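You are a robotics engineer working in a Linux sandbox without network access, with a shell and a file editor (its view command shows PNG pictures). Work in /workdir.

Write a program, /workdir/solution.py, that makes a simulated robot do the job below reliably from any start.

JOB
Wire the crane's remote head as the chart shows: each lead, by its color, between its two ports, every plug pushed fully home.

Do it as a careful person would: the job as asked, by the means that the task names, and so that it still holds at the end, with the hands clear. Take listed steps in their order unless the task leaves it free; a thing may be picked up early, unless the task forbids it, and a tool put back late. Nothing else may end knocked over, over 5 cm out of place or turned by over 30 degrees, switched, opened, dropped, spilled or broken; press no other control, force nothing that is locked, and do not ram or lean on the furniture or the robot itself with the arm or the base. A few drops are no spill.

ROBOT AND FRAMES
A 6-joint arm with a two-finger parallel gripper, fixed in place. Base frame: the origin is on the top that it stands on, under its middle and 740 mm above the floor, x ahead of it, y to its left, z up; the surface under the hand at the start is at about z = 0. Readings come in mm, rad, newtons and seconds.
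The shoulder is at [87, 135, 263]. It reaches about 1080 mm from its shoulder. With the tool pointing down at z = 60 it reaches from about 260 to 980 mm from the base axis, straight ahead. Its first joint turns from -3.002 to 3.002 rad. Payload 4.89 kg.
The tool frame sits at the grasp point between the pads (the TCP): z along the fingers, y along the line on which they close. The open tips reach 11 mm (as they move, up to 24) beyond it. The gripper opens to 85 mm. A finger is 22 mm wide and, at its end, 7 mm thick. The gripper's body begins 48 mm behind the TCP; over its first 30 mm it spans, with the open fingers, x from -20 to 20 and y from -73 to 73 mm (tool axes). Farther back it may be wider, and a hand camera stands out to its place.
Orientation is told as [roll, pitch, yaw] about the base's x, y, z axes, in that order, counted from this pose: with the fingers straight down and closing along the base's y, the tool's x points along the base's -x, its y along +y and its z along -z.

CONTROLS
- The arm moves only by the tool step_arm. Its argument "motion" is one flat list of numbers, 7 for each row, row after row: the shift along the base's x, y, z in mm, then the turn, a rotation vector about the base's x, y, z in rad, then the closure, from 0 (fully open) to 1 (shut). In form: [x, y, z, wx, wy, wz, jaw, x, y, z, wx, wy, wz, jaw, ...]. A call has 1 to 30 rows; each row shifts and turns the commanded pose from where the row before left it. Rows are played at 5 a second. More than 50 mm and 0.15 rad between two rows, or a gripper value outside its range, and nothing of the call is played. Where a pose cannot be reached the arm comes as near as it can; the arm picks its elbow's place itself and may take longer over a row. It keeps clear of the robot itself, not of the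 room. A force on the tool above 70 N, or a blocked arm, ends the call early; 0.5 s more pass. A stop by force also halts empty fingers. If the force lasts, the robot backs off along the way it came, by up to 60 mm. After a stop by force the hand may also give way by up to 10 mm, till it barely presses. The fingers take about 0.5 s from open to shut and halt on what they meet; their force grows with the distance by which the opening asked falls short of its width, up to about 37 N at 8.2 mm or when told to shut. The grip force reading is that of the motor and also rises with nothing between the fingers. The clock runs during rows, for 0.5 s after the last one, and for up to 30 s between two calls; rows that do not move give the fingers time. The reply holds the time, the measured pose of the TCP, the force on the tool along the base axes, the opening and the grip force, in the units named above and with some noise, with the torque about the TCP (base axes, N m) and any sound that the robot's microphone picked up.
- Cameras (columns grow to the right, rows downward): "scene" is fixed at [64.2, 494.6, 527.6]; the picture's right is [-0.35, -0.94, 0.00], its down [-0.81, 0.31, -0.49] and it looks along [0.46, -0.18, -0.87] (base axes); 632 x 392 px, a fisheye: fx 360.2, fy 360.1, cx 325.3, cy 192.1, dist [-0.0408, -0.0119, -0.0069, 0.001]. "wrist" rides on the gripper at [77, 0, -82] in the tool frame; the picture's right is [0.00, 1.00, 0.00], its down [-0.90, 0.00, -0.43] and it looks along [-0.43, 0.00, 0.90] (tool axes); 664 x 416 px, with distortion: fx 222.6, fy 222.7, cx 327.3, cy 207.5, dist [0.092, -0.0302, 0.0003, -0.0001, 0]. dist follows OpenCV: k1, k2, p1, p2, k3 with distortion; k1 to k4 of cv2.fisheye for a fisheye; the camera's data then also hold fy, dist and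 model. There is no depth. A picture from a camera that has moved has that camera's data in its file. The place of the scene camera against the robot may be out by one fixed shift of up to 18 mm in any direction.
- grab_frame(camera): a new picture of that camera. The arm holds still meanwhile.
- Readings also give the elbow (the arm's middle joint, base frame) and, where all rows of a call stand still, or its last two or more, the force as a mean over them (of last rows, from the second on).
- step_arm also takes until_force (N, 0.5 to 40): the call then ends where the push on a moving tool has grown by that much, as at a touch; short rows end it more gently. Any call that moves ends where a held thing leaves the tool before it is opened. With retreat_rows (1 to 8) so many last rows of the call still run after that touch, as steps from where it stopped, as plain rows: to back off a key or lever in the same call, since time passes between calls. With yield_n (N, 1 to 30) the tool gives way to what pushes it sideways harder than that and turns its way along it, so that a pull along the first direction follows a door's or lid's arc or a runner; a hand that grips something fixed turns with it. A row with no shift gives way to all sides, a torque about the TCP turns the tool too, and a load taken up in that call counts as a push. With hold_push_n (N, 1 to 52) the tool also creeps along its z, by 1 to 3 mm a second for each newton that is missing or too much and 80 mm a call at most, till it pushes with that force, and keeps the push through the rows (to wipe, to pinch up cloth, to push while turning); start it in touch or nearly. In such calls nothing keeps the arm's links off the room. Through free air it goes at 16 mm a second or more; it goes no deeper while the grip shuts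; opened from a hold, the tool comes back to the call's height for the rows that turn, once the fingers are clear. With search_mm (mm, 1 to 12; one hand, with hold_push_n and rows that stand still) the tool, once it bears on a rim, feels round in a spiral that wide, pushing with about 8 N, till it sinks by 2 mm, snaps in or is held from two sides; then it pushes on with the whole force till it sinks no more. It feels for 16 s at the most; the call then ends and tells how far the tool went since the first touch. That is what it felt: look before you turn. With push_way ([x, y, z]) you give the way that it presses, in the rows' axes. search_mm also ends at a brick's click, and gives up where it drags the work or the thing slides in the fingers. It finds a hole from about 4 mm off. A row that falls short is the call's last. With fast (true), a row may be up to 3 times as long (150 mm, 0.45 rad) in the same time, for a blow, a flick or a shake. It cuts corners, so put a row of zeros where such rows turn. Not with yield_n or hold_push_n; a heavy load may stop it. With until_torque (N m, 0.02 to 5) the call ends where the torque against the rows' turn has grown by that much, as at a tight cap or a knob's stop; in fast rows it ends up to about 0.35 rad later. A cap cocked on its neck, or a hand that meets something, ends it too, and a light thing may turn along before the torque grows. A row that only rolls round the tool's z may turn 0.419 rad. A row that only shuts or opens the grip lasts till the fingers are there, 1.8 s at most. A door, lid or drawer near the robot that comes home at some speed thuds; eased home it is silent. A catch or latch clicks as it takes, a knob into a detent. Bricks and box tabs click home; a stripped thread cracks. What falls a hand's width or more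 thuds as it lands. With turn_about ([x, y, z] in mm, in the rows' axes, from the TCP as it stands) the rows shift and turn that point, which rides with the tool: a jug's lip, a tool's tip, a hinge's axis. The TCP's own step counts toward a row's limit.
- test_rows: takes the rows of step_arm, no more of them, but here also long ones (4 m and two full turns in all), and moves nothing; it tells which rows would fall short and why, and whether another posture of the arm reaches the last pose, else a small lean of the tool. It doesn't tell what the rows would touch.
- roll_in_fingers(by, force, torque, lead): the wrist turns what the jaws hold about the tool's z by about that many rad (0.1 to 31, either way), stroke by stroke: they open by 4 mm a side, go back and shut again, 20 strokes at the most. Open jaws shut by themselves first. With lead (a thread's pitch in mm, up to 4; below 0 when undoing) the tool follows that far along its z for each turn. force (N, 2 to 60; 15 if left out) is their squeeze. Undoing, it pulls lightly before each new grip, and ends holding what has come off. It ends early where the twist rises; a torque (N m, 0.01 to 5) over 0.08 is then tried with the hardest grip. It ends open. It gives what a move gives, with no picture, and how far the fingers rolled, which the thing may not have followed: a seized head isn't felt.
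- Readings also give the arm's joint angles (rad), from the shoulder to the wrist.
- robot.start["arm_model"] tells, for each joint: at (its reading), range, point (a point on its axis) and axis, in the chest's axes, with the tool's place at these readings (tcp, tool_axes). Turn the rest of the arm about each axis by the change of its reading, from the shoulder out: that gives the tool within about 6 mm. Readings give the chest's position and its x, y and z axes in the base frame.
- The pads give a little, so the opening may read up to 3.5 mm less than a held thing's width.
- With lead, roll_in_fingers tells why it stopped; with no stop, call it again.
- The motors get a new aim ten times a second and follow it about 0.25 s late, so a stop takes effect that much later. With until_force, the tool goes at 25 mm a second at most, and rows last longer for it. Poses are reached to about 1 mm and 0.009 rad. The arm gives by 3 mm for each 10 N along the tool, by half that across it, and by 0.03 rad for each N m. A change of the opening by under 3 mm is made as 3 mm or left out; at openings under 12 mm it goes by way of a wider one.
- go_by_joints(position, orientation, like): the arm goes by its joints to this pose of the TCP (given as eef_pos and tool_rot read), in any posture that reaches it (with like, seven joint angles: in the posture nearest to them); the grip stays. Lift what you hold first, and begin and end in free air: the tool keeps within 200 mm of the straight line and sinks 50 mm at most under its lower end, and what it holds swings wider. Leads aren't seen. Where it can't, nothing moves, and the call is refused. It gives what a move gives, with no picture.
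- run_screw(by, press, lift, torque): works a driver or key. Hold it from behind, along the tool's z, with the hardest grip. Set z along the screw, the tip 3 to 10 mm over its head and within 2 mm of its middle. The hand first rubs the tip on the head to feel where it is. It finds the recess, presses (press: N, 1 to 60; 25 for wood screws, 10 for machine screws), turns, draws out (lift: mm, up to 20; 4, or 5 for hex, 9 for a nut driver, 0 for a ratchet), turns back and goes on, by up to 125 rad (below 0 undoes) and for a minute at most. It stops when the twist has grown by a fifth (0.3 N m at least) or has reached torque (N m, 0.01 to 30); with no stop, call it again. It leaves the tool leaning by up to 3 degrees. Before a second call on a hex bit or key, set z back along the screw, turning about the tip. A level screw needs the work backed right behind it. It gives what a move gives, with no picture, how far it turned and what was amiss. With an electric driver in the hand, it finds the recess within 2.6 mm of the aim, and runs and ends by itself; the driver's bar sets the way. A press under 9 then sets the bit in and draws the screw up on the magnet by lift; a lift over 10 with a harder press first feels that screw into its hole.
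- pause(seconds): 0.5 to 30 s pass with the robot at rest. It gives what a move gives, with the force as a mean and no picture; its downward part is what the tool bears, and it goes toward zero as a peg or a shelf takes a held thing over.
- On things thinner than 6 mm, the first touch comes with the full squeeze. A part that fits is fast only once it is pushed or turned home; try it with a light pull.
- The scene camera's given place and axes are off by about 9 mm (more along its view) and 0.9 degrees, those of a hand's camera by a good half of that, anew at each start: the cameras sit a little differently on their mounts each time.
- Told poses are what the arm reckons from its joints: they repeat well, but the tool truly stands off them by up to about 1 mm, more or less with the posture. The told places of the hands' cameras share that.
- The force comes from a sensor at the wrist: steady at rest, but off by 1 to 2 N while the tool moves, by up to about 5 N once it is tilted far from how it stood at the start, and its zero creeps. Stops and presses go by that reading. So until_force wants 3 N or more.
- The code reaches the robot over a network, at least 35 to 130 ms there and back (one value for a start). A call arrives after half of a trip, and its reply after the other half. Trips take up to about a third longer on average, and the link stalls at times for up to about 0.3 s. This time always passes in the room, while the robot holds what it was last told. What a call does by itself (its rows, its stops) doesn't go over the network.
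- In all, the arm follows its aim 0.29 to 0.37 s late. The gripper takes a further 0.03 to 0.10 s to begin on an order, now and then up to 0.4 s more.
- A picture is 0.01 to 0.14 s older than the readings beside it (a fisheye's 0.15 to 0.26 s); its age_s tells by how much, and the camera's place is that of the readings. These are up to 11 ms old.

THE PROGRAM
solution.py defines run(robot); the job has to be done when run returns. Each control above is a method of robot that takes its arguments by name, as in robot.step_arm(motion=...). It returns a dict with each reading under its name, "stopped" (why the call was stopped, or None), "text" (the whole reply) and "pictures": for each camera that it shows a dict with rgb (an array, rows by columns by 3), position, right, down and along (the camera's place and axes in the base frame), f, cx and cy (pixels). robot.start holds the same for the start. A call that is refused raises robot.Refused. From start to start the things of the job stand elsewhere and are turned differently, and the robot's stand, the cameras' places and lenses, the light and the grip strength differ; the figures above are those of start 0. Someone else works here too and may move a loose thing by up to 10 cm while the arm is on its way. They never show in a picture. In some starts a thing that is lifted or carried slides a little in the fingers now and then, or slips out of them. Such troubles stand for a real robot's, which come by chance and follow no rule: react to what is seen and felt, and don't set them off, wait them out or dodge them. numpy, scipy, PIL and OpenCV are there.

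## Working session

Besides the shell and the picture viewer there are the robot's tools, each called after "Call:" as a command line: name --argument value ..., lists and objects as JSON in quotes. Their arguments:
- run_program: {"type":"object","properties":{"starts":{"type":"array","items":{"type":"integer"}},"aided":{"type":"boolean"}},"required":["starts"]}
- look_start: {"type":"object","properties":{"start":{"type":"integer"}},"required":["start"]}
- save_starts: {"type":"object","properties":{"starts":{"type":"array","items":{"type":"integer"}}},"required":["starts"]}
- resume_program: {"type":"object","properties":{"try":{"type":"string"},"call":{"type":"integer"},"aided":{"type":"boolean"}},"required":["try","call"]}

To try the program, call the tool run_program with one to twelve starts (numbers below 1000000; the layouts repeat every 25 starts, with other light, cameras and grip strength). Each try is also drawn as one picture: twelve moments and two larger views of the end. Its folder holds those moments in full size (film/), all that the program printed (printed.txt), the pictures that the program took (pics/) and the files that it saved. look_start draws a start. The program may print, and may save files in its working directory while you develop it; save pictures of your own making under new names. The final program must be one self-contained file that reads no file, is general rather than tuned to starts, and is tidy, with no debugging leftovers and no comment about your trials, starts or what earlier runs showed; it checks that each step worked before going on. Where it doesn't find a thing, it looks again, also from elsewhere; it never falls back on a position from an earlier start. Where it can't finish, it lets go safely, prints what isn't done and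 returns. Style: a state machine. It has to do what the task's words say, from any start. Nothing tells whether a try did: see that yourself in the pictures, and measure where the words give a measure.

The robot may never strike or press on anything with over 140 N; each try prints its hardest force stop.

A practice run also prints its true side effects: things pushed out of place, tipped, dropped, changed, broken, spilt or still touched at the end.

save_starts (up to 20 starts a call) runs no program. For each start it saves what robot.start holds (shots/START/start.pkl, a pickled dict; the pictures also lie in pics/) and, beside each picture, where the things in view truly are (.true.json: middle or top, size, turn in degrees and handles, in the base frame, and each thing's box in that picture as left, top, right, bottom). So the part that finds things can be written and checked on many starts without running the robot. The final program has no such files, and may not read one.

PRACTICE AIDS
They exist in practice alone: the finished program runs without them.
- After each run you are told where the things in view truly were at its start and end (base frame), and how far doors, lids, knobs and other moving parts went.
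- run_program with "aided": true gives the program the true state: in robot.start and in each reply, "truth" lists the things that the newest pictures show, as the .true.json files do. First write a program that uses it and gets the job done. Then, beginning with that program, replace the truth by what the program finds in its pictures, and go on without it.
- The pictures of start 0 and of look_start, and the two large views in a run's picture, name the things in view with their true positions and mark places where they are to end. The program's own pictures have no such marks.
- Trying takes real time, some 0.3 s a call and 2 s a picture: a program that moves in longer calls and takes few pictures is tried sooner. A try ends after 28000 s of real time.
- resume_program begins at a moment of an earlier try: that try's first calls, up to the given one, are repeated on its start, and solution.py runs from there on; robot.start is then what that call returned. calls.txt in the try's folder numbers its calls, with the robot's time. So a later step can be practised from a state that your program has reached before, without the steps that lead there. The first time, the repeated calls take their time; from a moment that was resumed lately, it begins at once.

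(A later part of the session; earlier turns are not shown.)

```bash
cd /workdir && sed -n 1180,1731p solution.py
```

```text
        for colour in colours:
            plugs = self.search(colour)
            if begun and colour in self.snagged:
                self.snagged.remove(colour)
                self.plug = self.likely_stretch(colour)
                return State.FIND_CABLE
            if plugs and self.in_way_of(colour) and self.tries["clearing", colour] < MOST_CLEARINGS:
                self.tries["clearing", colour] += 1
                return self.clear_away(self.in_way_of(colour)[0])
            if plugs:
                return self.aim_for_port(*self.first_end(plugs))
        return self.stir(colours)

    def clear_away(self, plug):
        """Sets out to park the whole lead of a plug that is in the way, or else to move it a little."""
        plugs = self.search(plug.colour)
        self.overhead = bool(plugs and not self.anchors(plug.colour))
        self.plug = self.first_end(plugs)[0] if self.overhead else plug
        return State.INSPECT if plugs else State.FIND_CABLE

    def stir(self, colours):
        """With no plug ready to go in: moves an awkward one, or draws a hidden one out by its cable."""
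        missing = [colour for colour in colours if not self.loose_plugs(colour)]
        filled = {port for colour in missing for port in self.open_ports(colour) if self.feels_home(port)}
        self.seated |= filled
        options = self.awkward[::-1] + [self.likely_stretch(colour) for colour in missing if not filled]
        if not options:
            return State.SURVEY
        self.plug = options[self.tries["moves"] % len(options)]
        self.tries.update(["moves", ("moves", self.plug.colour)])
        if isinstance(self.plug, Stretch):
            self.mistaken = []
            return State.FIND_CABLE
        return State.INSPECT if self.tries["moves", self.plug.colour] % 3 else State.FIND_CABLE

    def likely_stretch(self, colour):
        """Where to look for a lead's cable: out from its seated plug, or else along the row; elsewhere each time."""
        count = self.tries[colour]
        places = [anchor + (80 + 60 * (count % 3)) * self.outward for anchor in self.anchors(colour)]
        places = places or [self.rig.point(*spot) for spot in MAIN_SPOTS + MORE_SPOTS]
        return Stretch(colour, places[count % len(places)], 0.0)

    def is_hooked(self, inner, outer):
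        """Whether a lead runs round another one so that only a lift by its outer plug draws it free."""
        u, v, _ = self.rig.local(np.mean([plug.centre - 65 * heading(plug.yaw) for plug in (inner, outer)], 0))
        on_top = dict.fromkeys((inner, outer))
        for along, out in LEAD_VIEWS:
            survey = self.survey_over(u + along, v + out, 165)
            on_top.update({plug: starts_on_top(plug, survey) for plug in on_top if on_top[plug] is None})
            if None not in on_top.values():
                break
        return bool(on_top[outer] and not on_top[inner])

    def first_end(self, plugs):
        """The plug by which to take a lead, and whether the lead is hooked round another one."""
        hooked = len(plugs) == 2 and self.is_hooked(*plugs)
        return plugs[-1 if hooked != (plugs[0].colour in self.snagged) else 0], hooked

    def aim_for_port(self, plug, hooked):
        """Picks the port that keeps the lead's bend, and whether the lead must first be lifted clear."""
        colour, mates = plug.colour, self.mates(plug)
        apart = mates[0].centre - plug.centre if mates else np.zeros(3)
        left = plug.axes[:, 1] if np.linalg.norm(apart) < 130 else heading(self.rig.angle)
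        self.plug, self.port = plug, self.open_ports(colour)[-1 if apart @ left > 0 else 0]
        hemmed_in = any(in_loop(self.rig, port.colour, end.centre) for port in self.seated for end in [plug] + mates)
        self.overhead = not self.anchors(colour) and (
            hooked or hemmed_in or not mates or among(mates[0], self.awkward) or colour in self.snagged)
        return State.INSPECT

    # ---- taking a plug

    def loop_side(self):
        """To which side along the row the lead must bend from its seated plug; 0 if it has none."""
        return sum(np.sign(self.open_ports(port.colour)[0].u - port.u)
                   for port in self.seated if port.colour == self.plug.colour)

    def swing(self):
        """The turn that points the plug at its port and leaves the lead as a plain loop."""
        bias = self.loop_side() * np.radians(60)
        return wrap(self.rig.inward - self.plug.yaw + bias) - bias

    def grasps(self):
        if self.port:
            return list(plugging_grasps(self.plug, self.swing(), seated_plug(self.rig, self.port).centre))
        return list(moving_grasps(self.plug))

    def way_to_port(self, grasp, gap=0.0):
        if not self.port:
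            return []
        hold = grasp.hold(grasp.place, turned(*grasp.angles))
        return [self.holding_pose(hold, 70, CARRY_HEIGHT), self.holding_pose(hold, gap)]

    def has_room(self, grasp):
        """Whether hand and arm keep clear of the devices, at the plug and at its port."""
        return (clearance(self.rig, grasp.place, grasp.angles, grasp.opening, self.seated) > 2.5
                and all(clearance(self.rig, *pose, grasp.plug.section[0]) > -1 for pose in self.way_to_port(grasp)))

    def best_grasp(self, options, most_fouling):
        """The best grasp that the arm can make and follow up, or None."""
        options = sorted(((grasp, drawback + 120 * self.misses[grasp.kind]) for grasp, drawback in options),
                         key=lambda option: option[1])
        barred = []
        while True:
            cost, best = np.inf, None
            for grasp, drawback in options:
                if (drawback < cost and tuple(grasp.angles) not in barred and self.has_room(grasp)
                        and (fouling := grasp.fouling(self.close_ups)) < most_fouling
                        and drawback + max(0, fouling - 60) < cost):
                    cost, best = drawback + max(0, fouling - 60), grasp
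            if not best or self.arm.reaches((best.place + 55 * UP, best.angles), (best.place, best.angles),
                                            *self.way_to_port(best, -PUSH_DEPTH)):
                return best
            barred.append(tuple(best.angles))

    def inspect(self):
        """Looks at the plug from three sides and plans the grasp."""
        plug, options = self.plug, self.grasps()
        self.survey_round(plug.centre, options[0][0].yaw if options else self.arm.yaw_near(plug.yaw, plug.centre))
        found = plug_at(plug.colour, plug.centre, self.close_ups)
        found = found and posed(found, self.close_ups)
        if not found or found.match < LEAST_MATCH + 0.05:
            self.mistaken.append(plug)
            self.awkward = [other for other in self.awkward if not among(other, [plug])]
            return State.CHOOSE
        self.seen, self.plug = found, found.flat() if found.on_side else found
        self.chosen = self.best_grasp(self.grasps(), PLUGGING_FOULING if self.port else MOVING_FOULING)
        if self.chosen:
            return State.GRASP
        self.awkward.append(plug)
        return State.CHOOSE if self.port or self.overhead else State.FIND_CABLE

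    def find_cable(self):
        """Plans to take the lead by its cable, near a plug that can't be taken."""
        plug = self.plug
        u, v, _ = self.rig.local(plug.centre)
        point = self.rig.point(u, max(v, 70), 0)
        self.survey_round(point, self.arm.yaw_near(self.rig.inward, point))
        stretches = [stretch for stretch in find_stretches(plug.colour, self.close_ups, self.rig, point)
                     if stretch.centre[2] < 15
                     or all(np.linalg.norm(stretch.centre - anchor) > 150 for anchor in self.anchors(plug.colour))]
        self.chosen = self.best_grasp(cable_grasps(stretches, plug.centre), CABLE_FOULING)
        if self.chosen:
            self.plug = self.chosen.plug
            return State.GRASP
        self.tries[plug.colour] += 1
        return State.SURVEY

    def look_again(self):
        """Corrects the grasp by a picture from just over the plug; False if the plug isn't as it was."""
        grasp, survey = self.chosen, Survey(self.arm.look(), self.rig)
        seen, reverse = (refine(replace(self.seen, yaw=self.seen.yaw + half), [survey], (2, 2, 0, 0.05, 0))
                         for half in (0, np.pi))
        if seen.match < max(LEAST_MATCH, reverse.match - 0.03) or np.linalg.norm(seen.centre - self.seen.centre) > 5:
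            self.tries["doubts"] += 1
            return self.tries["doubts"] % 3 == 0
        if not seen.on_side:
            self.plug = refine(grasp.plug, self.close_ups + [survey], (2, 2, 0, 0.05, 0))
            self.chosen = replace(grasp, plug=self.plug, yaw=grasp.yaw + wrap(self.plug.yaw - grasp.plug.yaw))
        return True

    def grasp(self):
        arm, grasp = self.arm, self.chosen
        by_cable = isinstance(self.plug, Stretch)
        arm.closure = 1 - grasp.opening / FULL_OPENING
        self.tries[self.plug.colour] += 1
        self.misses[grasp.kind] += 1
        if not (self.travel(grasp.place + 60 * UP, grasp.angles)
                and arm.move(grasp.place + 25 * UP, step=15, until_force=6) and (by_cable or self.look_again())):
            return self.let_go()
        grasp = self.chosen
        arm.move(grasp.place + 14 * UP, grasp.angles)
        if not arm.move(grasp.place, step=3, until_force=6):
            arm.shift(1.5 * UP)
        arm.set_opening(0)
        self.held = grasp.hold(arm.place, arm.axes)
        if arm.opening < 3 and not by_cable:
            return self.let_go()
        width, height = self.plug.section
        if self.overhead and not self.port and arm.opening > height - 2:
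            return State.PARK
        if width > height and height - 1 < arm.opening < (width + height) / 2:
            return State.TIP
        if self.port and arm.place[2] < grasp.place[2] + 4 and self.holds():
            return State.CARRY
        return State.PUT_DOWN

    def holds(self):
        """Whether the fingers hold the plug as it must go in; a round nose goes in at any roll."""
        width = self.plug.section[0]
        return width - 1.5 < self.arm.opening < width + (6.5 if self.plug.colour == "red" else 1.5)

    def held_centre(self):
        return self.arm.place + self.arm.axes @ self.held.offset

    # ---- laying down

    def resting_place(self, spot, angles):
        """Where the hand sets what it holds on the table at a spot."""
        axes, width = turned(*angles), self.arm.opening
        place = spot - axes @ self.held.offset
        by_fingers = finger_drop(axes, width + 8) + finger_reach(width) * axes[2, 2]
        by_plug = self.plug.section[1] / 2 - (axes @ self.held.offset)[2]
        return np.r_[place[:2], max(by_fingers, by_plug) + 1]

    def strain(self, place, angles):
        """What speaks against a pose: that it is hard to reach, or tight."""
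        room = clearance(self.rig, place, angles, self.chosen.opening, self.seated)
        return 20 * overreach(place, angles) + 40 * max(0, 12 - room)

    def clear_spot(self, angles):
        """A place near the held plug with room for the fingers and the hand, and in no lead's way."""
        rig, colour, start = self.rig, self.plug.colour, self.held_centre() * [1, 1, 0]
        by_cable = isinstance(self.plug, Stretch)
        axes = turned(angles[0] + self.plug.yaw - self.held.yaw)
        area = np.stack(np.meshgrid(np.arange(-18, 31, 3), np.arange(-30, 31, 3), [3]), -1).reshape(-1, 3) @ axes.T
        mates = [] if by_cable else self.mates(self.plug)
        loops = {port.colour for port in self.seated} - {colour}
        homeward = 0.5 * self.tries["laid", colour] * bool(self.anchors(colour) and not by_cable)
        home = rig.point(self.open_ports(colour)[0].u, 150)
        tethers = [(anchor, max(150, np.linalg.norm(start - anchor)) if by_cable else 250)
                   for anchor in self.anchors(colour)]

        def drawback(spot):
            (u, v, _), place = rig.local(spot), self.resting_place(spot, angles)
            return (3 * covered(spot + area, self.surveys + self.close_ups).sum()
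                    + abs(np.linalg.norm(spot - start) - 90 * by_cable)
                    - 0.4 * (spot - start) @ axes[:, 0] * (not by_cable)
                    + 10 * max(0, (150 if by_cable else 90) - v) + 2 * max(0, v - 260) + 5 * max(0, abs(u + 110) - 330)
                    + self.strain(place, angles) + homeward * np.linalg.norm(spot - home)
                    + sum(50 * max(0, np.linalg.norm(spot - anchor) - slack) for anchor, slack in tethers)
                    + sum(400 * (np.prod((np.array([start, spot]) - mate.centre) @ mate.axes[:, 1]) < 0)
                          + 10 * max(0, 45 - np.linalg.norm(spot - mate.centre)) for mate in mates)
                    + sum(300 * in_loop(rig, loop, spot - 20 * self.outward) for loop in loops))

        return min((start + distance * heading(turn) for distance in (30, 45, 60, 80, 100, 125, 150, 180, 220)
                    for turn in np.arange(20) * np.pi / 10), key=drawback)

    def laying_angles(self, yaw, roll):
        """The hand's angles for laying the plug down, turned toward yaw as far as the wrist allows."""
        middle = self.arm.free_yaw(self.arm.place)
        return np.clip(yaw, middle - WRIST_RANGE, middle + WRIST_RANGE), self.held.lean, roll

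    def lay(self, spot, angles, height):
        """Carries what the fingers hold at a height over the table, and sets it on a spot."""
        arm = self.arm
        self.tries["laid", self.plug.colour] += 1
        arm.closure = 1.0
        arm.shift(max(0, height + 25 - arm.place[2]) * UP + 3 * self.outward, step=6)
        self.travel(self.resting_place(spot, angles) + height * UP, angles, step=10, until_force=MOST_PULL)
        arm.move(self.resting_place(self.held_centre(), arm.angles), step=4, until_force=6)

    def put_down(self):
        """Lays what the fingers hold on a clear spot; the plug of a begun lead is turned toward its port."""
        arm, by_cable = self.arm, isinstance(self.plug, Stretch)
        if not self.port:
            self.misses[self.chosen.kind] -= 1
        if arm.opening > 3 or by_cable:
            yaw = arm.angles[0]
            if self.anchors(self.plug.colour) and not by_cable:
                yaw += np.clip(self.held.yaw + self.swing() - yaw, -0.8, 0.8)
            angles = self.laying_angles(yaw, self.held.roll)
            self.lay(self.clear_spot(angles), angles, 18 if arm.place[2] < 45 else 55)
        return self.let_go()

    def put_back(self):
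        """Lays a plug where it was taken from, as its lead has slack for that."""
        if self.arm.opening > 3:
            self.lay(self.plug.centre, (self.held.yaw, self.held.lean, self.held.roll), 40)
        return self.let_go()

    def drawn_out(self, angles, bend):
        """A clear spot for the held plug, a little to one side and so far from its mate that the lead lies open."""
        anchor = self.anchors(self.plug.colour)[0] * [1, 1, 0]
        area = np.stack(np.meshgrid(*[np.arange(-36, 37, 3)] * 2, [3]), -1).reshape(-1, 3)
        turns = np.radians(np.arange(-40, 41, 10))

        def spot(turn):
            return anchor + DRAWN_SPAN * heading(self.rig.inward + np.pi + turn - bend * np.radians(10))

        return spot(min(turns, key=lambda turn: covered(spot(turn) + area, self.surveys).sum() + 40 * abs(turn)
                        + self.strain(self.resting_place(spot(turn), angles), angles)))

    def draw_taut(self):
        """Straightens a begun lead by a light pull away from its seated plug."""
        arm, held, anchor = self.arm, self.held, self.anchors(self.plug.colour)[0]
        yaw = held.yaw + self.swing() + self.loop_side() * np.pi

        def pose(turn, span):
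            place = anchor + span * heading(self.rig.inward + np.pi + turn) + 50 * UP
            return place, self.laying_angles(yaw + turn, held.roll)

        turn = min(np.radians(np.arange(-50, 51, 10)), key=lambda turn: self.strain(*pose(turn, LEAD_SPAN))
                   + 40 * abs(turn) + 100 * abs(self.laying_angles(yaw + turn, 0.0)[0] - yaw - turn))
        arm.shift(55 * UP, step=6)
        if self.travel(*pose(turn, DRAWN_SPAN), step=10, until_force=MOST_PULL):
            arm.move(*pose(turn, LEAD_SPAN), step=1.5, until_force=LIGHT_PULL)
            arm.move(*pose(turn, DRAWN_SPAN), step=15)

    def tip(self):
        """Rolls a plug that lay on its side onto a face.

        A lead that stands up in an arch rolls its plug back. So a begun one is drawn out, straightened if need be
        and bent to either side in turn, and a loose one is soon taken by its other end.
        """
        arm, side, colour = self.arm, self.loop_side(), self.plug.colour
        count = self.tries["tips", colour, side]
        self.tries["tips", colour, side] += 1
        if side and count % 3 == 1:
            self.draw_taut()
        elif not side and count % 3 == 2:
            self.snagged ^= {colour}
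        bend = (side or 1) * (-1) ** count
        way = -bend * (-1) ** (count // 2) * np.sign(np.cos(self.held.yaw - self.plug.yaw))
        yaw = self.held.yaw + (self.swing() + side * np.pi - bend * np.pi / 4) * abs(side)
        for turn, roll in product((0.0, -0.6 * side or 0.6), (way * TIPPING_ROLL, -way * TIPPING_ROLL)):
            angles = self.laying_angles(yaw + turn, roll)
            spot = self.drawn_out(angles, bend) if side else self.clear_spot(angles)
            if not self.strain(self.resting_place(spot, angles), angles):
                self.misses[self.chosen.kind] -= 1
                self.lay(spot, angles, 55)
                arm.set_opening(arm.opening + 8)
                arm.shift(35 * arm.axes[:, 2], step=5)
                return self.let_go()
        return State.PUT_DOWN

    def let_go(self):
        self.arm.set_opening(self.chosen.opening)
        self.rise()
        return State.SURVEY

    # ---- lifting a lead clear

    def lane(self, end, angles, yaw):
        """Where to dangle a lead so as to pay it out along yaw toward end, and what speaks against that place."""
        wanted = np.r_[end[:2], HANGING_HEIGHT] - LANE_LENGTH * heading(yaw)
        area = np.stack(np.meshgrid(*[np.arange(-80, 81, 4)] * 2, [3 - HANGING_HEIGHT]), -1).reshape(-1, 3)
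        place = within_reach(wanted, angles)
        return place, 4 * np.linalg.norm(place - wanted) + 0.2 * covered(place + area, self.surveys).sum()

    def way_overhead(self, end, angles, yaw, bulge=0.0):
        """Poses that lift the whole lead clear of the others and pay it out along yaw toward end."""
        u, v, _ = self.rig.local(self.arm.aim)
        top, hanging = self.rig.point(u, max(v, 160), HANGING_HEIGHT), self.lane(end, angles, yaw)[0]
        return [(within_reach(top, self.arm.angles), self.arm.angles), (hanging, angles),
                (within_reach((hanging + end) / 2 + 50 * UP + bulge * self.outward, angles), angles)]

    def draw_along(self, way):
        """Carries the plug through the poses; False if it slips out or its lead snags."""
        self.snagged.discard(self.plug.colour)
        for pose in way:
            arrived = self.travel(*pose, step=20, until_force=MOST_PULL)
            if self.arm.opening < min(self.plug.section) - 2:
                return False
            if not arrived:
                self.snagged.add(self.plug.colour)
                return False
        return True

    def parking_pose(self, spot, yaw):
        """The hand's pose that lays the held plug on a spot, pointing along yaw."""
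        angles = (self.arm.yaw_near(yaw + self.held.yaw - self.plug.yaw, spot), self.held.lean, self.held.roll)
        return self.resting_place(spot, angles), angles

    def parking_drawback(self, spot, yaw):
        place, angles = self.parking_pose(spot, yaw)
        hanging, drawback = self.lane(place, angles, yaw)
        strip = np.stack(np.meshgrid(np.arange(-200, 45, 4), np.arange(-36, 37, 4), [3]), -1).reshape(-1, 3)
        u, v, _ = self.rig.local(np.array([spot, hanging])).T
        home = np.mean([port.u for port in self.open_ports(self.plug.colour)])
        return (drawback + 0.5 * covered(spot + strip @ turned(yaw).T, self.surveys).sum()
                + self.strain(place, angles) + 15 * abs(angles[0] - self.arm.angles[0])
                + 500 * (abs(angles[0] - self.arm.free_yaw(spot)) > WRIST_RANGE - 0.5)
                + np.sum(3 * np.maximum(0, abs(v - 310) - 25) + 0.3 * abs(u - home)))

    def park(self):
        """Lifts the held lead out of the others and lays it along the row, beyond where the loops will lie."""
        arm, rig = self.arm, self.rig
        options = [(rig.point(u, v), rig.inward + np.radians(turn)) for u, v, turn
                   in product(range(-450, 151, 50), (270, 310, 350), (-105, -90, -75, 75, 90, 105))]
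        spot, yaw = min(options, key=lambda option: self.parking_drawback(*option))
        place, angles = self.parking_pose(spot, yaw)
        self.misses[self.chosen.kind] -= 1
        arm.shift((CARRY_HEIGHT - self.plug.centre[2]) * UP, step=15)
        if not self.draw_along(self.way_overhead(place, angles, yaw, 110) + [(place + 25 * UP, angles)]):
            return State.PUT_BACK
        arm.move(place, step=4, until_force=6)
        return self.let_go()

    # ---- plugging in

    def holding_pose(self, hold, gap, height=PORT_HEIGHT):
        """The hand's pose that brings a plug, held so, before its port, gap short of home."""
        centre = seated_plug(self.rig, self.port, gap).centre + (height - PORT_HEIGHT) * UP
        angles = (hold.yaw + self.swing(), hold.lean, hold.roll)
        return centre - turned(*angles) @ hold.offset, angles

    def gap(self):
        """How far the held plug is from home."""
        return self.rig.local(self.held_centre())[1] - BODY_LENGTH / 2

    def carry(self):
        arm, colour = self.arm, self.plug.colour
        arm.shift((CARRY_HEIGHT - self.plug.centre[2]) * UP, step=15)
        way = [self.holding_pose(self.held, 70, CARRY_HEIGHT),
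               self.holding_pose(self.held, NOSES[colour][0] + 14, PORT_HEIGHT + 14)]
        if self.overhead:
            yaw = min(self.rig.inward + np.radians(np.arange(-60, 61, 10)),
                      key=lambda yaw: 60 * abs(yaw - self.rig.inward) + self.lane(*way[0], yaw)[1])
            way = self.way_overhead(*way[0], yaw) + way
        if not self.draw_along(way):
            return State.PUT_BACK
        return State.INSERT if self.holds() and not self.needs_regrasp() else State.PUT_DOWN

    def needs_regrasp(self):
        """A broad plug that was taken aslant would wedge, so it is laid before its port and taken anew."""
        return self.plug.colour == "white" and self.chosen.roll != 0 and self.tries["laid", "white"] < MOST_REGRASPS

    def at_rim(self):
        return self.gap() > NOSES[self.port.colour][0] - 2.8

    def nudge(self, rest):
        """Goes a short step toward the port; gives the push, counted from the force at rest."""
        self.arm.play([np.r_[-2.5 * self.outward, 0, 0, 0], np.zeros(6), np.zeros(6)])
        return (self.arm.force - rest) @ self.outward

    @property
    def snapped(self):
        return "snap" in self.arm.heard

    def grip_to_push(self):
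        excess = self.arm.reading["grip_force"] - BROAD_GRIP
        if self.plug.colour == "white" and excess > 0:
            self.arm.set_opening(self.plug.section[0] - SQUEEZE_TRAVEL + excess / SQUEEZE)

    def push_home(self, rest):
        """Pushes on in short steps till the plug has snapped in and is home, or is stopped before."""
        for _ in range(14):
            before = self.gap()
            push = self.nudge(rest)
            on_rim = before - self.gap() < 0.55 and self.at_rim()
            if push > 19 or push > 9 and (self.snapped or on_rim) or self.gap() < -3:
                break

    def press(self, rows, force, **options):
        """Plays rows under a steady push toward the port."""
        arm = self.arm
        arm.play(rows, hold_push_n=force, push_way=(-self.outward).tolist(), **options)
        arm.aim, arm.aim_axes, arm.angles = arm.place, arm.axes, arm.measured_angles()

    def rock(self):
        """Rocks a wedged plug up and down about its tip, pushing all the while."""
        self.arm.set_opening(0)
        for way in (1, -1, -1, 1) * 3:
            if self.snapped or self.gap() < -7:
                break
            tip = self.held_centre() - (BODY_LENGTH / 2 + NOSES[self.port.colour][0]) * self.outward
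            rows = [np.r_[0, 0, 0, way * np.radians(2) * heading(self.rig.angle)]] * 4
            self.press(rows, 18, turn_about=(tip - self.arm.place).tolist())
        if self.snapped:
            self.press(np.zeros((3, 6)), 15)

    def insert(self):
        """Pushes the plug in; feels round for the hole if it meets the rim, and rocks it if it wedges."""
        arm, gap = self.arm, NOSES[self.port.colour][0] + 4
        arm.move(*self.holding_pose(self.held, gap), step=10)
        arm.shift(seated_plug(self.rig, self.port, gap).centre - self.held_centre())
        self.grip_to_push()
        arm.heard.discard("snap")
        rest = arm.force
        self.push_home(rest)
        if not self.snapped and self.at_rim():
            arm.move(arm.place + self.outward)
            self.press(np.zeros((3, 6)), 10, search_mm=5)
            if not self.snapped:
                self.push_home(rest)
        if not self.snapped and not self.at_rim():
            self.rock()
        if not self.snapped:
            arm.move(arm.place + 25 * self.outward, step=6)
            return State.PUT_DOWN
        self.misses[self.chosen.kind] -= 1
        self.release(rest)
        return State.CHECK_PORT

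    def release(self, rest):
        """Eases the push on a seated plug, opens the fingers and lifts the hand."""
        arm = self.arm
        arm.shift(self.outward * max(0.0, (arm.force - rest) @ self.outward - 3) / GIVE)
        arm.set_opening(arm.opening + 14)
        self.rise()

    def pushing_grasp(self, port):
        """Where the hand pushes a seated plug from, leaning as little as the arm's reach allows; None if it can't.

        The broad plug is pushed by its shoulders, with the fingers astride its cable, and the others in a grip.
        """
        plug = seated_plug(self.rig, port)
        back, play = ((BODY_LENGTH + FINGER_WIDTH) / 2 + 5, 5.0) if port.colour == "white" else (4.0, 0.0)
        for lean in np.radians([0, 10, 20]):
            grasp = Grasp(plug, self.arm.yaw_near(plug.yaw, plug.centre), lean, 0.0, back, 3.0, plug.section[0] + 14)
            if self.arm.reaches((grasp.place + 50 * UP, grasp.angles), (grasp.place, grasp.angles),
                                (grasp.place - (play + PUSH_DEPTH) * self.outward, grasp.angles)):
                return grasp
        return None

    def feels_home(self, port):
        """Pushes the port's plug to a firm stop; where the fingers can't get there, it looks."""
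        arm, grasp, broad = self.arm, self.pushing_grasp(port), port.colour == "white"
        if grasp:
            arm.closure = 1 - grasp.opening / FULL_OPENING
        if not (grasp and self.travel(grasp.place + 50 * UP, grasp.angles)
                and arm.move(grasp.place, step=8, until_force=5)):
            self.rise()
            return self.looks_seated(port)
        rest = arm.force
        arm.set_opening(ASTRIDE_OPENING if broad else 0)
        firm = (broad or arm.opening > grasp.plug.section[0] - 2.5) and any(self.nudge(rest) > 17 for _ in range(8))
        self.release(rest)
        return firm

    def press_home(self):
        """Pushes each seated plug once more, as the work on the others may have drawn it back a little."""
        self.seated = {port for port in PORTS if port in self.seated and self.feels_home(port)}
        return State.CHECK_ALL

    # ---- ending

    def recover(self):
        """After a state has failed: sets down what the fingers hold and takes the job up again."""
        arm = self.arm
        arm.aim, arm.aim_axes, arm.angles = arm.place, arm.axes, arm.measured_angles()
        if arm.reading["grip_force"] > 10 and self.held:
            arm.move(self.resting_place(self.held_centre(), arm.angles), step=4, until_force=6)
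            self.let_go()
        if self.tries["troubles"] >= MOST_TROUBLES:
            return State.FINISH
        return State.SURVEY if self.surveys else State.FIND_DEVICES

    def finish(self):
        self.arm.set_opening(FULL_OPENING)
        if self.rig:
            u, v, z = self.rig.local(self.arm.place)
            self.arm.move(self.rig.point(u, max(v, 180), max(z, 220)), (self.arm.angles[0], 0.0))
        return State.END


def run(robot):
    job, state = Job(robot), State.FIND_DEVICES
    while state is not State.END:
        state = job.step(state)
    missing = [f"{port.colour} plug in {port}" for port in PORTS if port not in job.seated]
    print("Not done: " + ", ".join(missing) if missing else "All eight plugs are home.")
```

```bash
cd /workdir && python tmp/seq.py 069_start381 m 48,49,51,52,56,60
```

```text
(no output)
```

View /workdir/tmp/g.png

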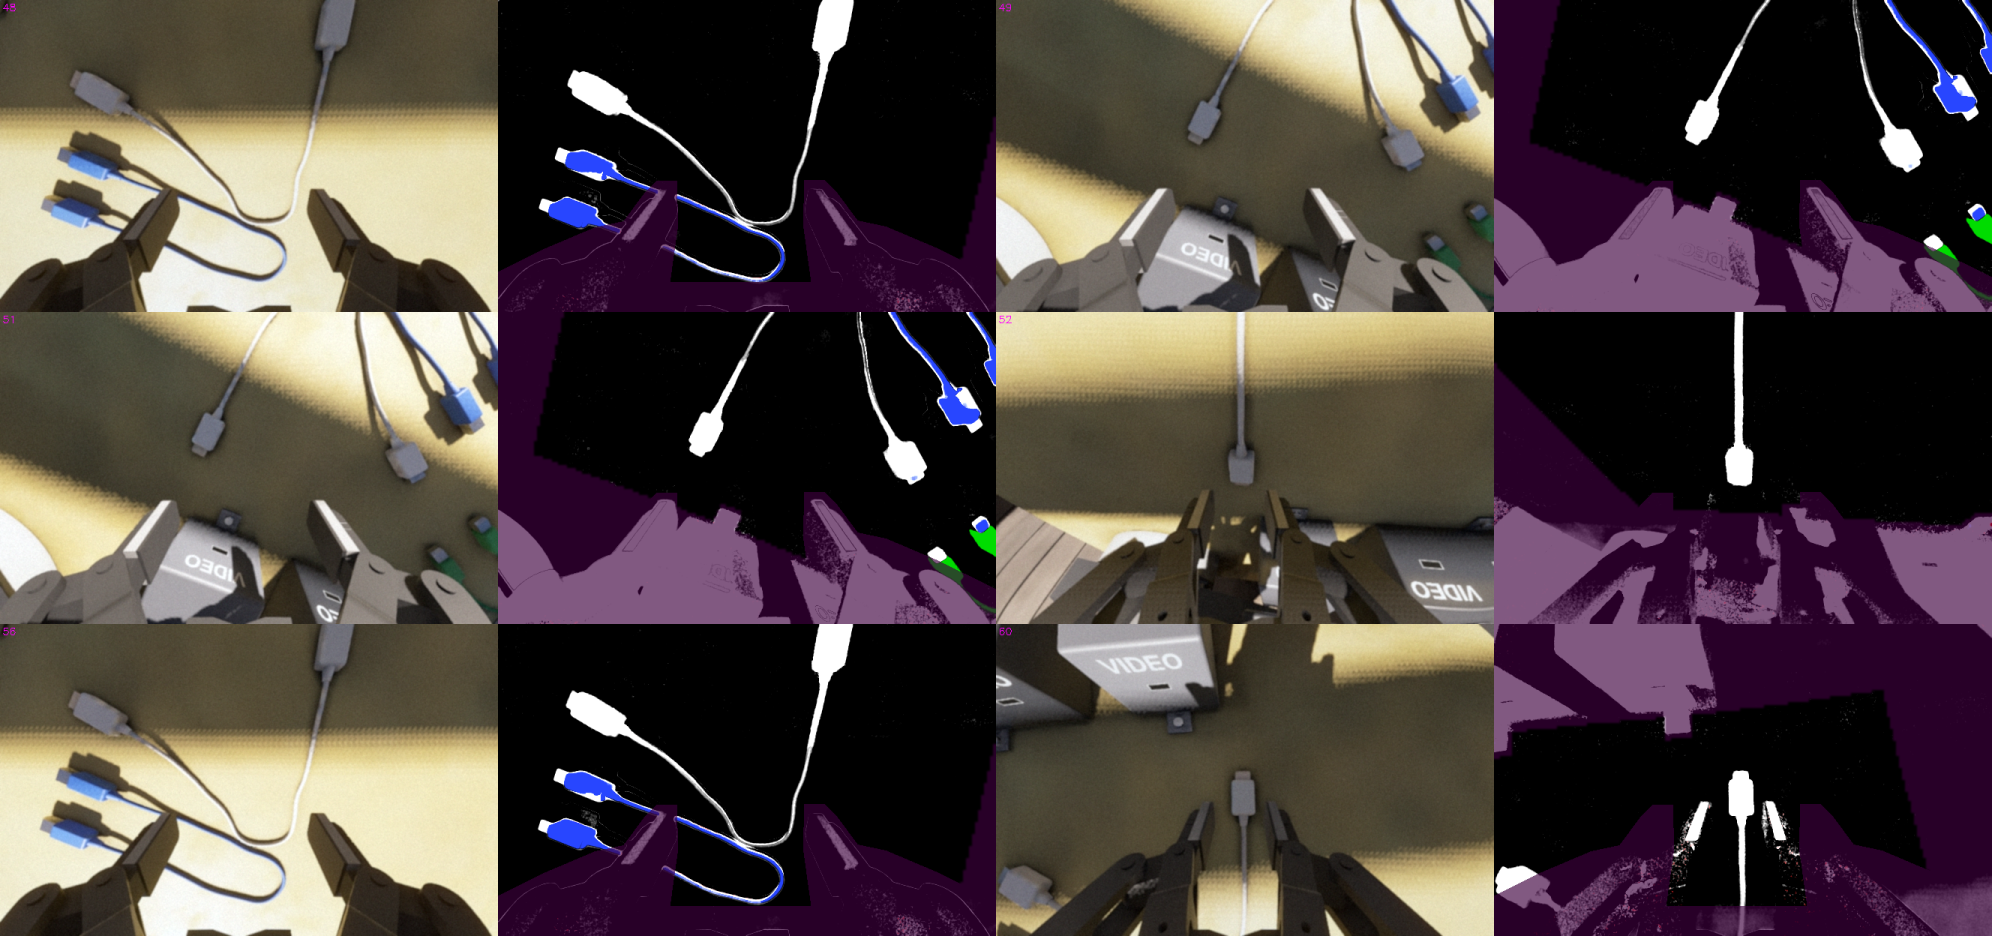

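```bash
cd /workdir && sed -n 128,232p runs/069_start381/calls.txt | cut -c1-200; ls runs/069_start381; cat dev/drive.py
```

```text
128 236.2 s step_arm
129 236.2 s grab_frame
130 238.0 s step_arm
131 238.0 s grab_frame
132 239.9 s step_arm
133 240.0 s grab_frame
134 241.9 s step_arm
135 242.0 s grab_frame
136 244.6 s step_arm
137 244.7 s grab_frame
138 248.3 s step_arm
139 248.4 s grab_frame
140 249.9 s step_arm
141 249.9 s grab_frame
142 251.4 s step_arm
143 251.5 s grab_frame
144 251.8 s test_rows
145 251.8 s test_rows
146 252.9 s step_arm
147 255.2 s step_arm
148 255.2 s grab_frame
149 256.4 s step_arm
150 258.2 s step_arm
151 259.5 s step_arm
152 261.4 s step_arm
153 264.9 s step_arm
154 268.4 s step_arm
155 271.2 s step_arm
156 272.5 s step_arm
157 276.4 s step_arm
158 280.1 s step_arm
159 281.4 s step_arm
160 283.2 s step_arm
161 289.7 s step_arm
162 289.8 s grab_frame
163 291.7 s step_arm
164 291.7 s grab_frame
165 293.6 s step_arm
166 293.7 s grab_frame
167 298.3 s step_arm
168 298.4 s grab_frame
169 303.8 s step_arm
170 303.9 s grab_frame
171 304.8 s step_arm
172 304.8 s grab_frame
173 305.7 s step_arm
174 305.8 s grab_frame
175 306.1 s test_rows
176 308.9 s step_arm
177 311.2 s step_arm
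178 311.3 s grab_frame
179 312.4 s step_arm
180 313.9 s step_arm
181 320.4 s step_arm
182 321.8 s step_arm
183 321.9 s grab_frame
184 323.8 s step_arm
185 323.8 s grab_frame
186 325.7 s step_arm
187 325.8 s grab_frame
188 330.4 s step_arm
189 330.4 s grab_frame
190 335.6 s step_arm
191 335.7 s grab_frame
192 336.6 s step_arm
193 336.7 s grab_frame
194 337.6 s step_arm
195 337.6 s grab_frame
196 337.9 s test_rows
197 343.4 s step_arm
198 345.6 s step_arm
199 345.7 s grab_frame
200 346.9 s step_arm
201 348.8 s step_arm
202 350.2 s step_arm
203 351.5 s step_arm
204 353.1 s step_arm
205 355.0 s step_arm
206 355.1 s grab_frame
207 357.0 s step_arm
208 357.0 s grab_frame
209 358.9 s step_arm
210 359.0 s grab_frame
211 363.5 s step_arm
212 363.6 s grab_frame
213 368.9 s step_arm
214 369.0 s grab_frame
215 369.9 s step_arm
216 369.9 s grab_frame
217 370.8 s step_arm
218 370.9 s grab_frame
219 371.3 s test_rows
220 376.6 s step_arm
221 378.8 s step_arm
222 378.9 s grab_frame
223 380.1 s step_arm
224 381.9 s step_arm
225 383.2 s step_arm
226 384.6 s step_arm
227 386.3 s step_arm
228 388.2 s step_arm
229 388.2 s grab_frame
230 390.1 s step_arm
231 390.2 s grab_frame
232 392.1 s step_arm
cal.pkl
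calls.txt
film
film.png
pics
printed.txt
solution.py
"""dev driver: runs the Job with logging against the truth"""
from dev.lib import *
import dev.lib as L, time, traceback
D=np.radians
def fmt(x,n=1): return '('+','.join(('%.'+str(n)+'f')%v for v in np.atleast_1d(x))+')'
class DevJob(Job):
    def __init__(s,r):
        super().__init__(r); s.r=r; r.mount=s.arm.mount; s.out=open('log.txt','w'); s.brief=[]; s.hist=[]; s.notes=[]
    def log(s,*a): print(*a,file=s.out,flush=True)
    def near(s,col,pt):
        T=trueplugs(s.r.truth,col)
        return min(T,key=lambda q:np.linalg.norm(q.centre-pt)) if T else None
    def desc(s,p):
        t='%s%s%s h%.0f'%(p.colour[0].upper(),'c' if isinstance(p,Stretch) else '',fmt(s.rig.local(p.centre),0),np.degrees(wrap(p.yaw-s.rig.inward)))
        if isinstance(p,Stretch): return t
        t+=' m%.2f'%p.match+(' p%.0f'%np.degrees(p.pitch) if p.pitch else '')
        q=s.near(p.colour,p.centre)
        if q:
            e=(p.centre-q.centre)@q.axes; dy=np.degrees(wrap(p.yaw-q.yaw))
            if np.abs(e).max()>2 or abs(dy)>4 or abs(np.degrees(q.pitch-p.pitch))>3: t+=' ERR%s dy%.0f tp%.0f'%(fmt(e,0),dy,np.degrees(q.pitch))
        return t
    def is_seated(s,port,survey):
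        e=seated_plug(s.rig,port); f=refine(e,[survey],(3,3,0,.05,0)); ok=super().is_seated(port,survey)
        q=s.near(port.colour,e.centre)
        if not ok or f.match<.65: s.notes.append('seated?%s %s m%.2f%s true%s'%(port.u,ok,f.match,fmt(s.rig.local(f.centre)-s.rig.local(e.centre),0),q and fmt(s.rig.local(q.centre)-s.rig.local(e.centre),0)))
        return ok
    def is_hooked(s,*a):
        o=super().is_hooked(*a)
        if o: s.brief.append('hook')
        return o
    def best_grasp(s,*o):
        g=super().best_grasp(*o)
        if g: s.notes.append('{%sL%.0f%s b%.0f%s op%.0f%s f%.0f c%.0f}'%('F' if not g.kind[1] else '',np.degrees(g.lean),' r%.0f'%np.degrees(g.roll) if g.roll else '',g.back,' hi' if g.lift>2 else '',g.opening,' sw%.0f'%np.degrees(s.swing()) if s.port else '',g.fouling(s.close_ups),clearance(s.rig,g.place,g.angles,g.opening,s.seated)))
        else: s.notes.append('{none of %d}'%len(list(o[0])))
        return g
    def clear_spot(s,a):
        o=super().clear_spot(a); s.notes.append('to'+fmt(s.rig.local(o)[:2],0)+(' TIP' if a[2] else '')); return o
    def travel(s,place,an,**k):
        c=s.r.calls; o=super().travel(place,an,**k)
        if not o and c==s.r.calls: s.brief.append('REFUSE')
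        return o
    def drawn_out(s,a,b):
        o=super().drawn_out(a,b); s.notes.append('out%+d%s r%+d'%(b,fmt(s.rig.local(o)[:2],0),np.sign(a[2]))); return o
    def draw_taut(s):
        super().draw_taut(); s.notes.append('TAUT'); s.brief.append('taut')
    def way_overhead(s,end,*a):
        o=super().way_overhead(end,*a); s.notes.append('lane%s>%s'%(fmt(s.rig.local(o[1][0])[:2],0),fmt(s.rig.local(end)[:2],0))); return o
    def feels_home(s,port):
        o=super().feels_home(port)
        if not o or s.r.tag not in('PRESS_HOME',): s.brief.append('feel%d:%d'%(port.u,o))
        return o
    def push_home(s,rest):
        a=s.arm; P=a.play; T=[]
        def play(rows,**k):
            o=P(rows,**k); F=(a.force-rest)@turned(s.rig.angle); T.append('%.1f:%.0f%s%s'%(s.gap(),F[1],'(%.0f,%.0f)'%(F[0],F[2]) if max(abs(F[0]),abs(F[2]))>4 else '','S' if 'snap' in a.reading['text'] else '')); return o
        a.play=play; o=super().push_home(rest); a.play=P; s.notes.append(' '.join(T[-1:] if s.snapped else T[-4:]))
        return o
    def press(s,rows,force,**k):
        o=super().press(rows,force,**k); s.notes.append('%s%.1f%s'%('srch' if 'search_mm' in k else 'r',s.gap(),'S'*s.snapped))
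        b='srch' if 'search_mm' in k else 'rock'
        if s.brief[-1:]!=[b]: s.brief.append(b)
        return o
    def carry(s):
        o=super().carry()
        if o.name=='INSERT' and s.r.truth is not None:
            s.arm.look(); q=s.near(s.port.colour,s.arm.place)
            if q:
                e=(q.centre-s.held_centre())@turned(s.rig.inward); dy=np.degrees(wrap(q.yaw-s.rig.inward))
                s.notes.append('%s p%.0f'%(fmt(e),np.degrees(q.pitch))+(' y%.0f'%dy if abs(dy)>2 else ''))
        return o
    def step(s,state):
        s.r.tag=state.name; c0=s.r.calls; n0=len(s.r.meta); t0=time.process_time(); s.notes=[]
        nxt=super().step(state); n=state.name; x=''
        if n=='MEASURE_PORTS':
            x='%s %.2f %s'%(fmt(s.rig.origin),np.degrees(s.rig.angle),fmt(s.arm.mount*[1,1,1,1e3,1e3,1e3])); pickle.dump((s.rig.origin,s.rig.angle,s.arm.mount),open('cal.pkl','wb'))
        if n=='SURVEY': x=' '.join(c[0].upper()+fmt(s.rig.local(p.centre)[:2],0) for c in s.unfinished() for p in s.loose_plugs(c)) if nxt.name=='CHOOSE' else ''
        if n in('INSPECT','FIND_CABLE'): x=s.desc(s.plug)+' >%s%s'%(int(s.port.u) if s.port else 'aside',' HIGH' if s.overhead else '')
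        if n=='GRASP': x='w%.1f'%s.arm.opening
        s.log('[%d|%d] %s -> %s'%(c0,n0,n,nxt.name),x,*s.notes,'cpu%.1f'%(time.process_time()-t0))
        s.hist.append(dict(call=s.r.calls,next=nxt.name,seated=[PORTS.index(p) for p in s.seated])); pickle.dump(s.hist,open('hist.pkl','wb'))
        c=s.plug.colour[0] if s.plug else ''
        tag={('INSPECT','CHOOSE'):'?',('FIND_CABLE','GRASP'):'tug',('FIND_CABLE','SURVEY'):'notug',('GRASP','SURVEY'):'miss',('GRASP','PUT_DOWN'):'bad' if s.port else 'mv',('GRASP','TIP'):'tip',('CARRY','PUT_DOWN'):'slid',('CARRY','PUT_BACK'):'snag' if s.snagged else 'lost',('INSERT','PUT_DOWN'):'noins',('CHECK_ALL','SURVEY'):'POPPED',('RECOVER','SURVEY'):'RECOVER',('MEASURE_PORTS','FIND_DEVICES'):'recal',('FIND_DEVICES','FIND_DEVICES'):'refind'}.get((n,nxt.name))
        if tag: s.brief.append(c+':'+tag)
        if n=='PARK': s.brief.append(c+':park'+('' if nxt.name=='SURVEY' else '!'))
        if n=='CHECK_PORT': s.brief.append(c.upper()+'^'*bool(s.overhead)+('' if s.port in s.seated else '!'))
        return nxt
def drive(robot,resume=None,state='FIND_DEVICES',maxsteps=200,cls=DevJob,seated=''):
    r=Rec(robot); job=cls(r); state=State[state]; t0=time.time()
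    if resume:
        d,call=resume; o,an,m=pickle.load(open('/workdir/runs/'+d+'/cal.pkl','rb')); job.arm.mount[:]=m; job.rig=Rig(o,an); pickle.dump((o,an,m),open('cal.pkl','wb')); r.calls=call
        if os.path.exists('/workdir/runs/'+d+'/hist.pkl'):
            h=[h for h in pickle.load(open('/workdir/runs/'+d+'/hist.pkl','rb')) if h['call']<=call]
            if h: job.seated={PORTS[i] for i in h[-1]['seated']}
    job.seated|={p for p in PORTS if p.colour[0] in seated or str(PORTS.index(p)) in seated}
    try:
        for _ in range(maxsteps):
            if state is State.END: break
            state=job.step(state)
    except Exception: traceback.print_exc(file=sys.stdout)
    mv=open('moves.txt').read()
    print(' '.join(job.brief),'|',len(job.seated),{w:mv.count(w) for w in ('blocked','pop','thud','left the') if w in mv})
    return job
```

```bash
cd /workdir && python tmp/seq.py 069_start381 p 40,41,42,43,44,45,46,47,50
```

```text
(no output)
```

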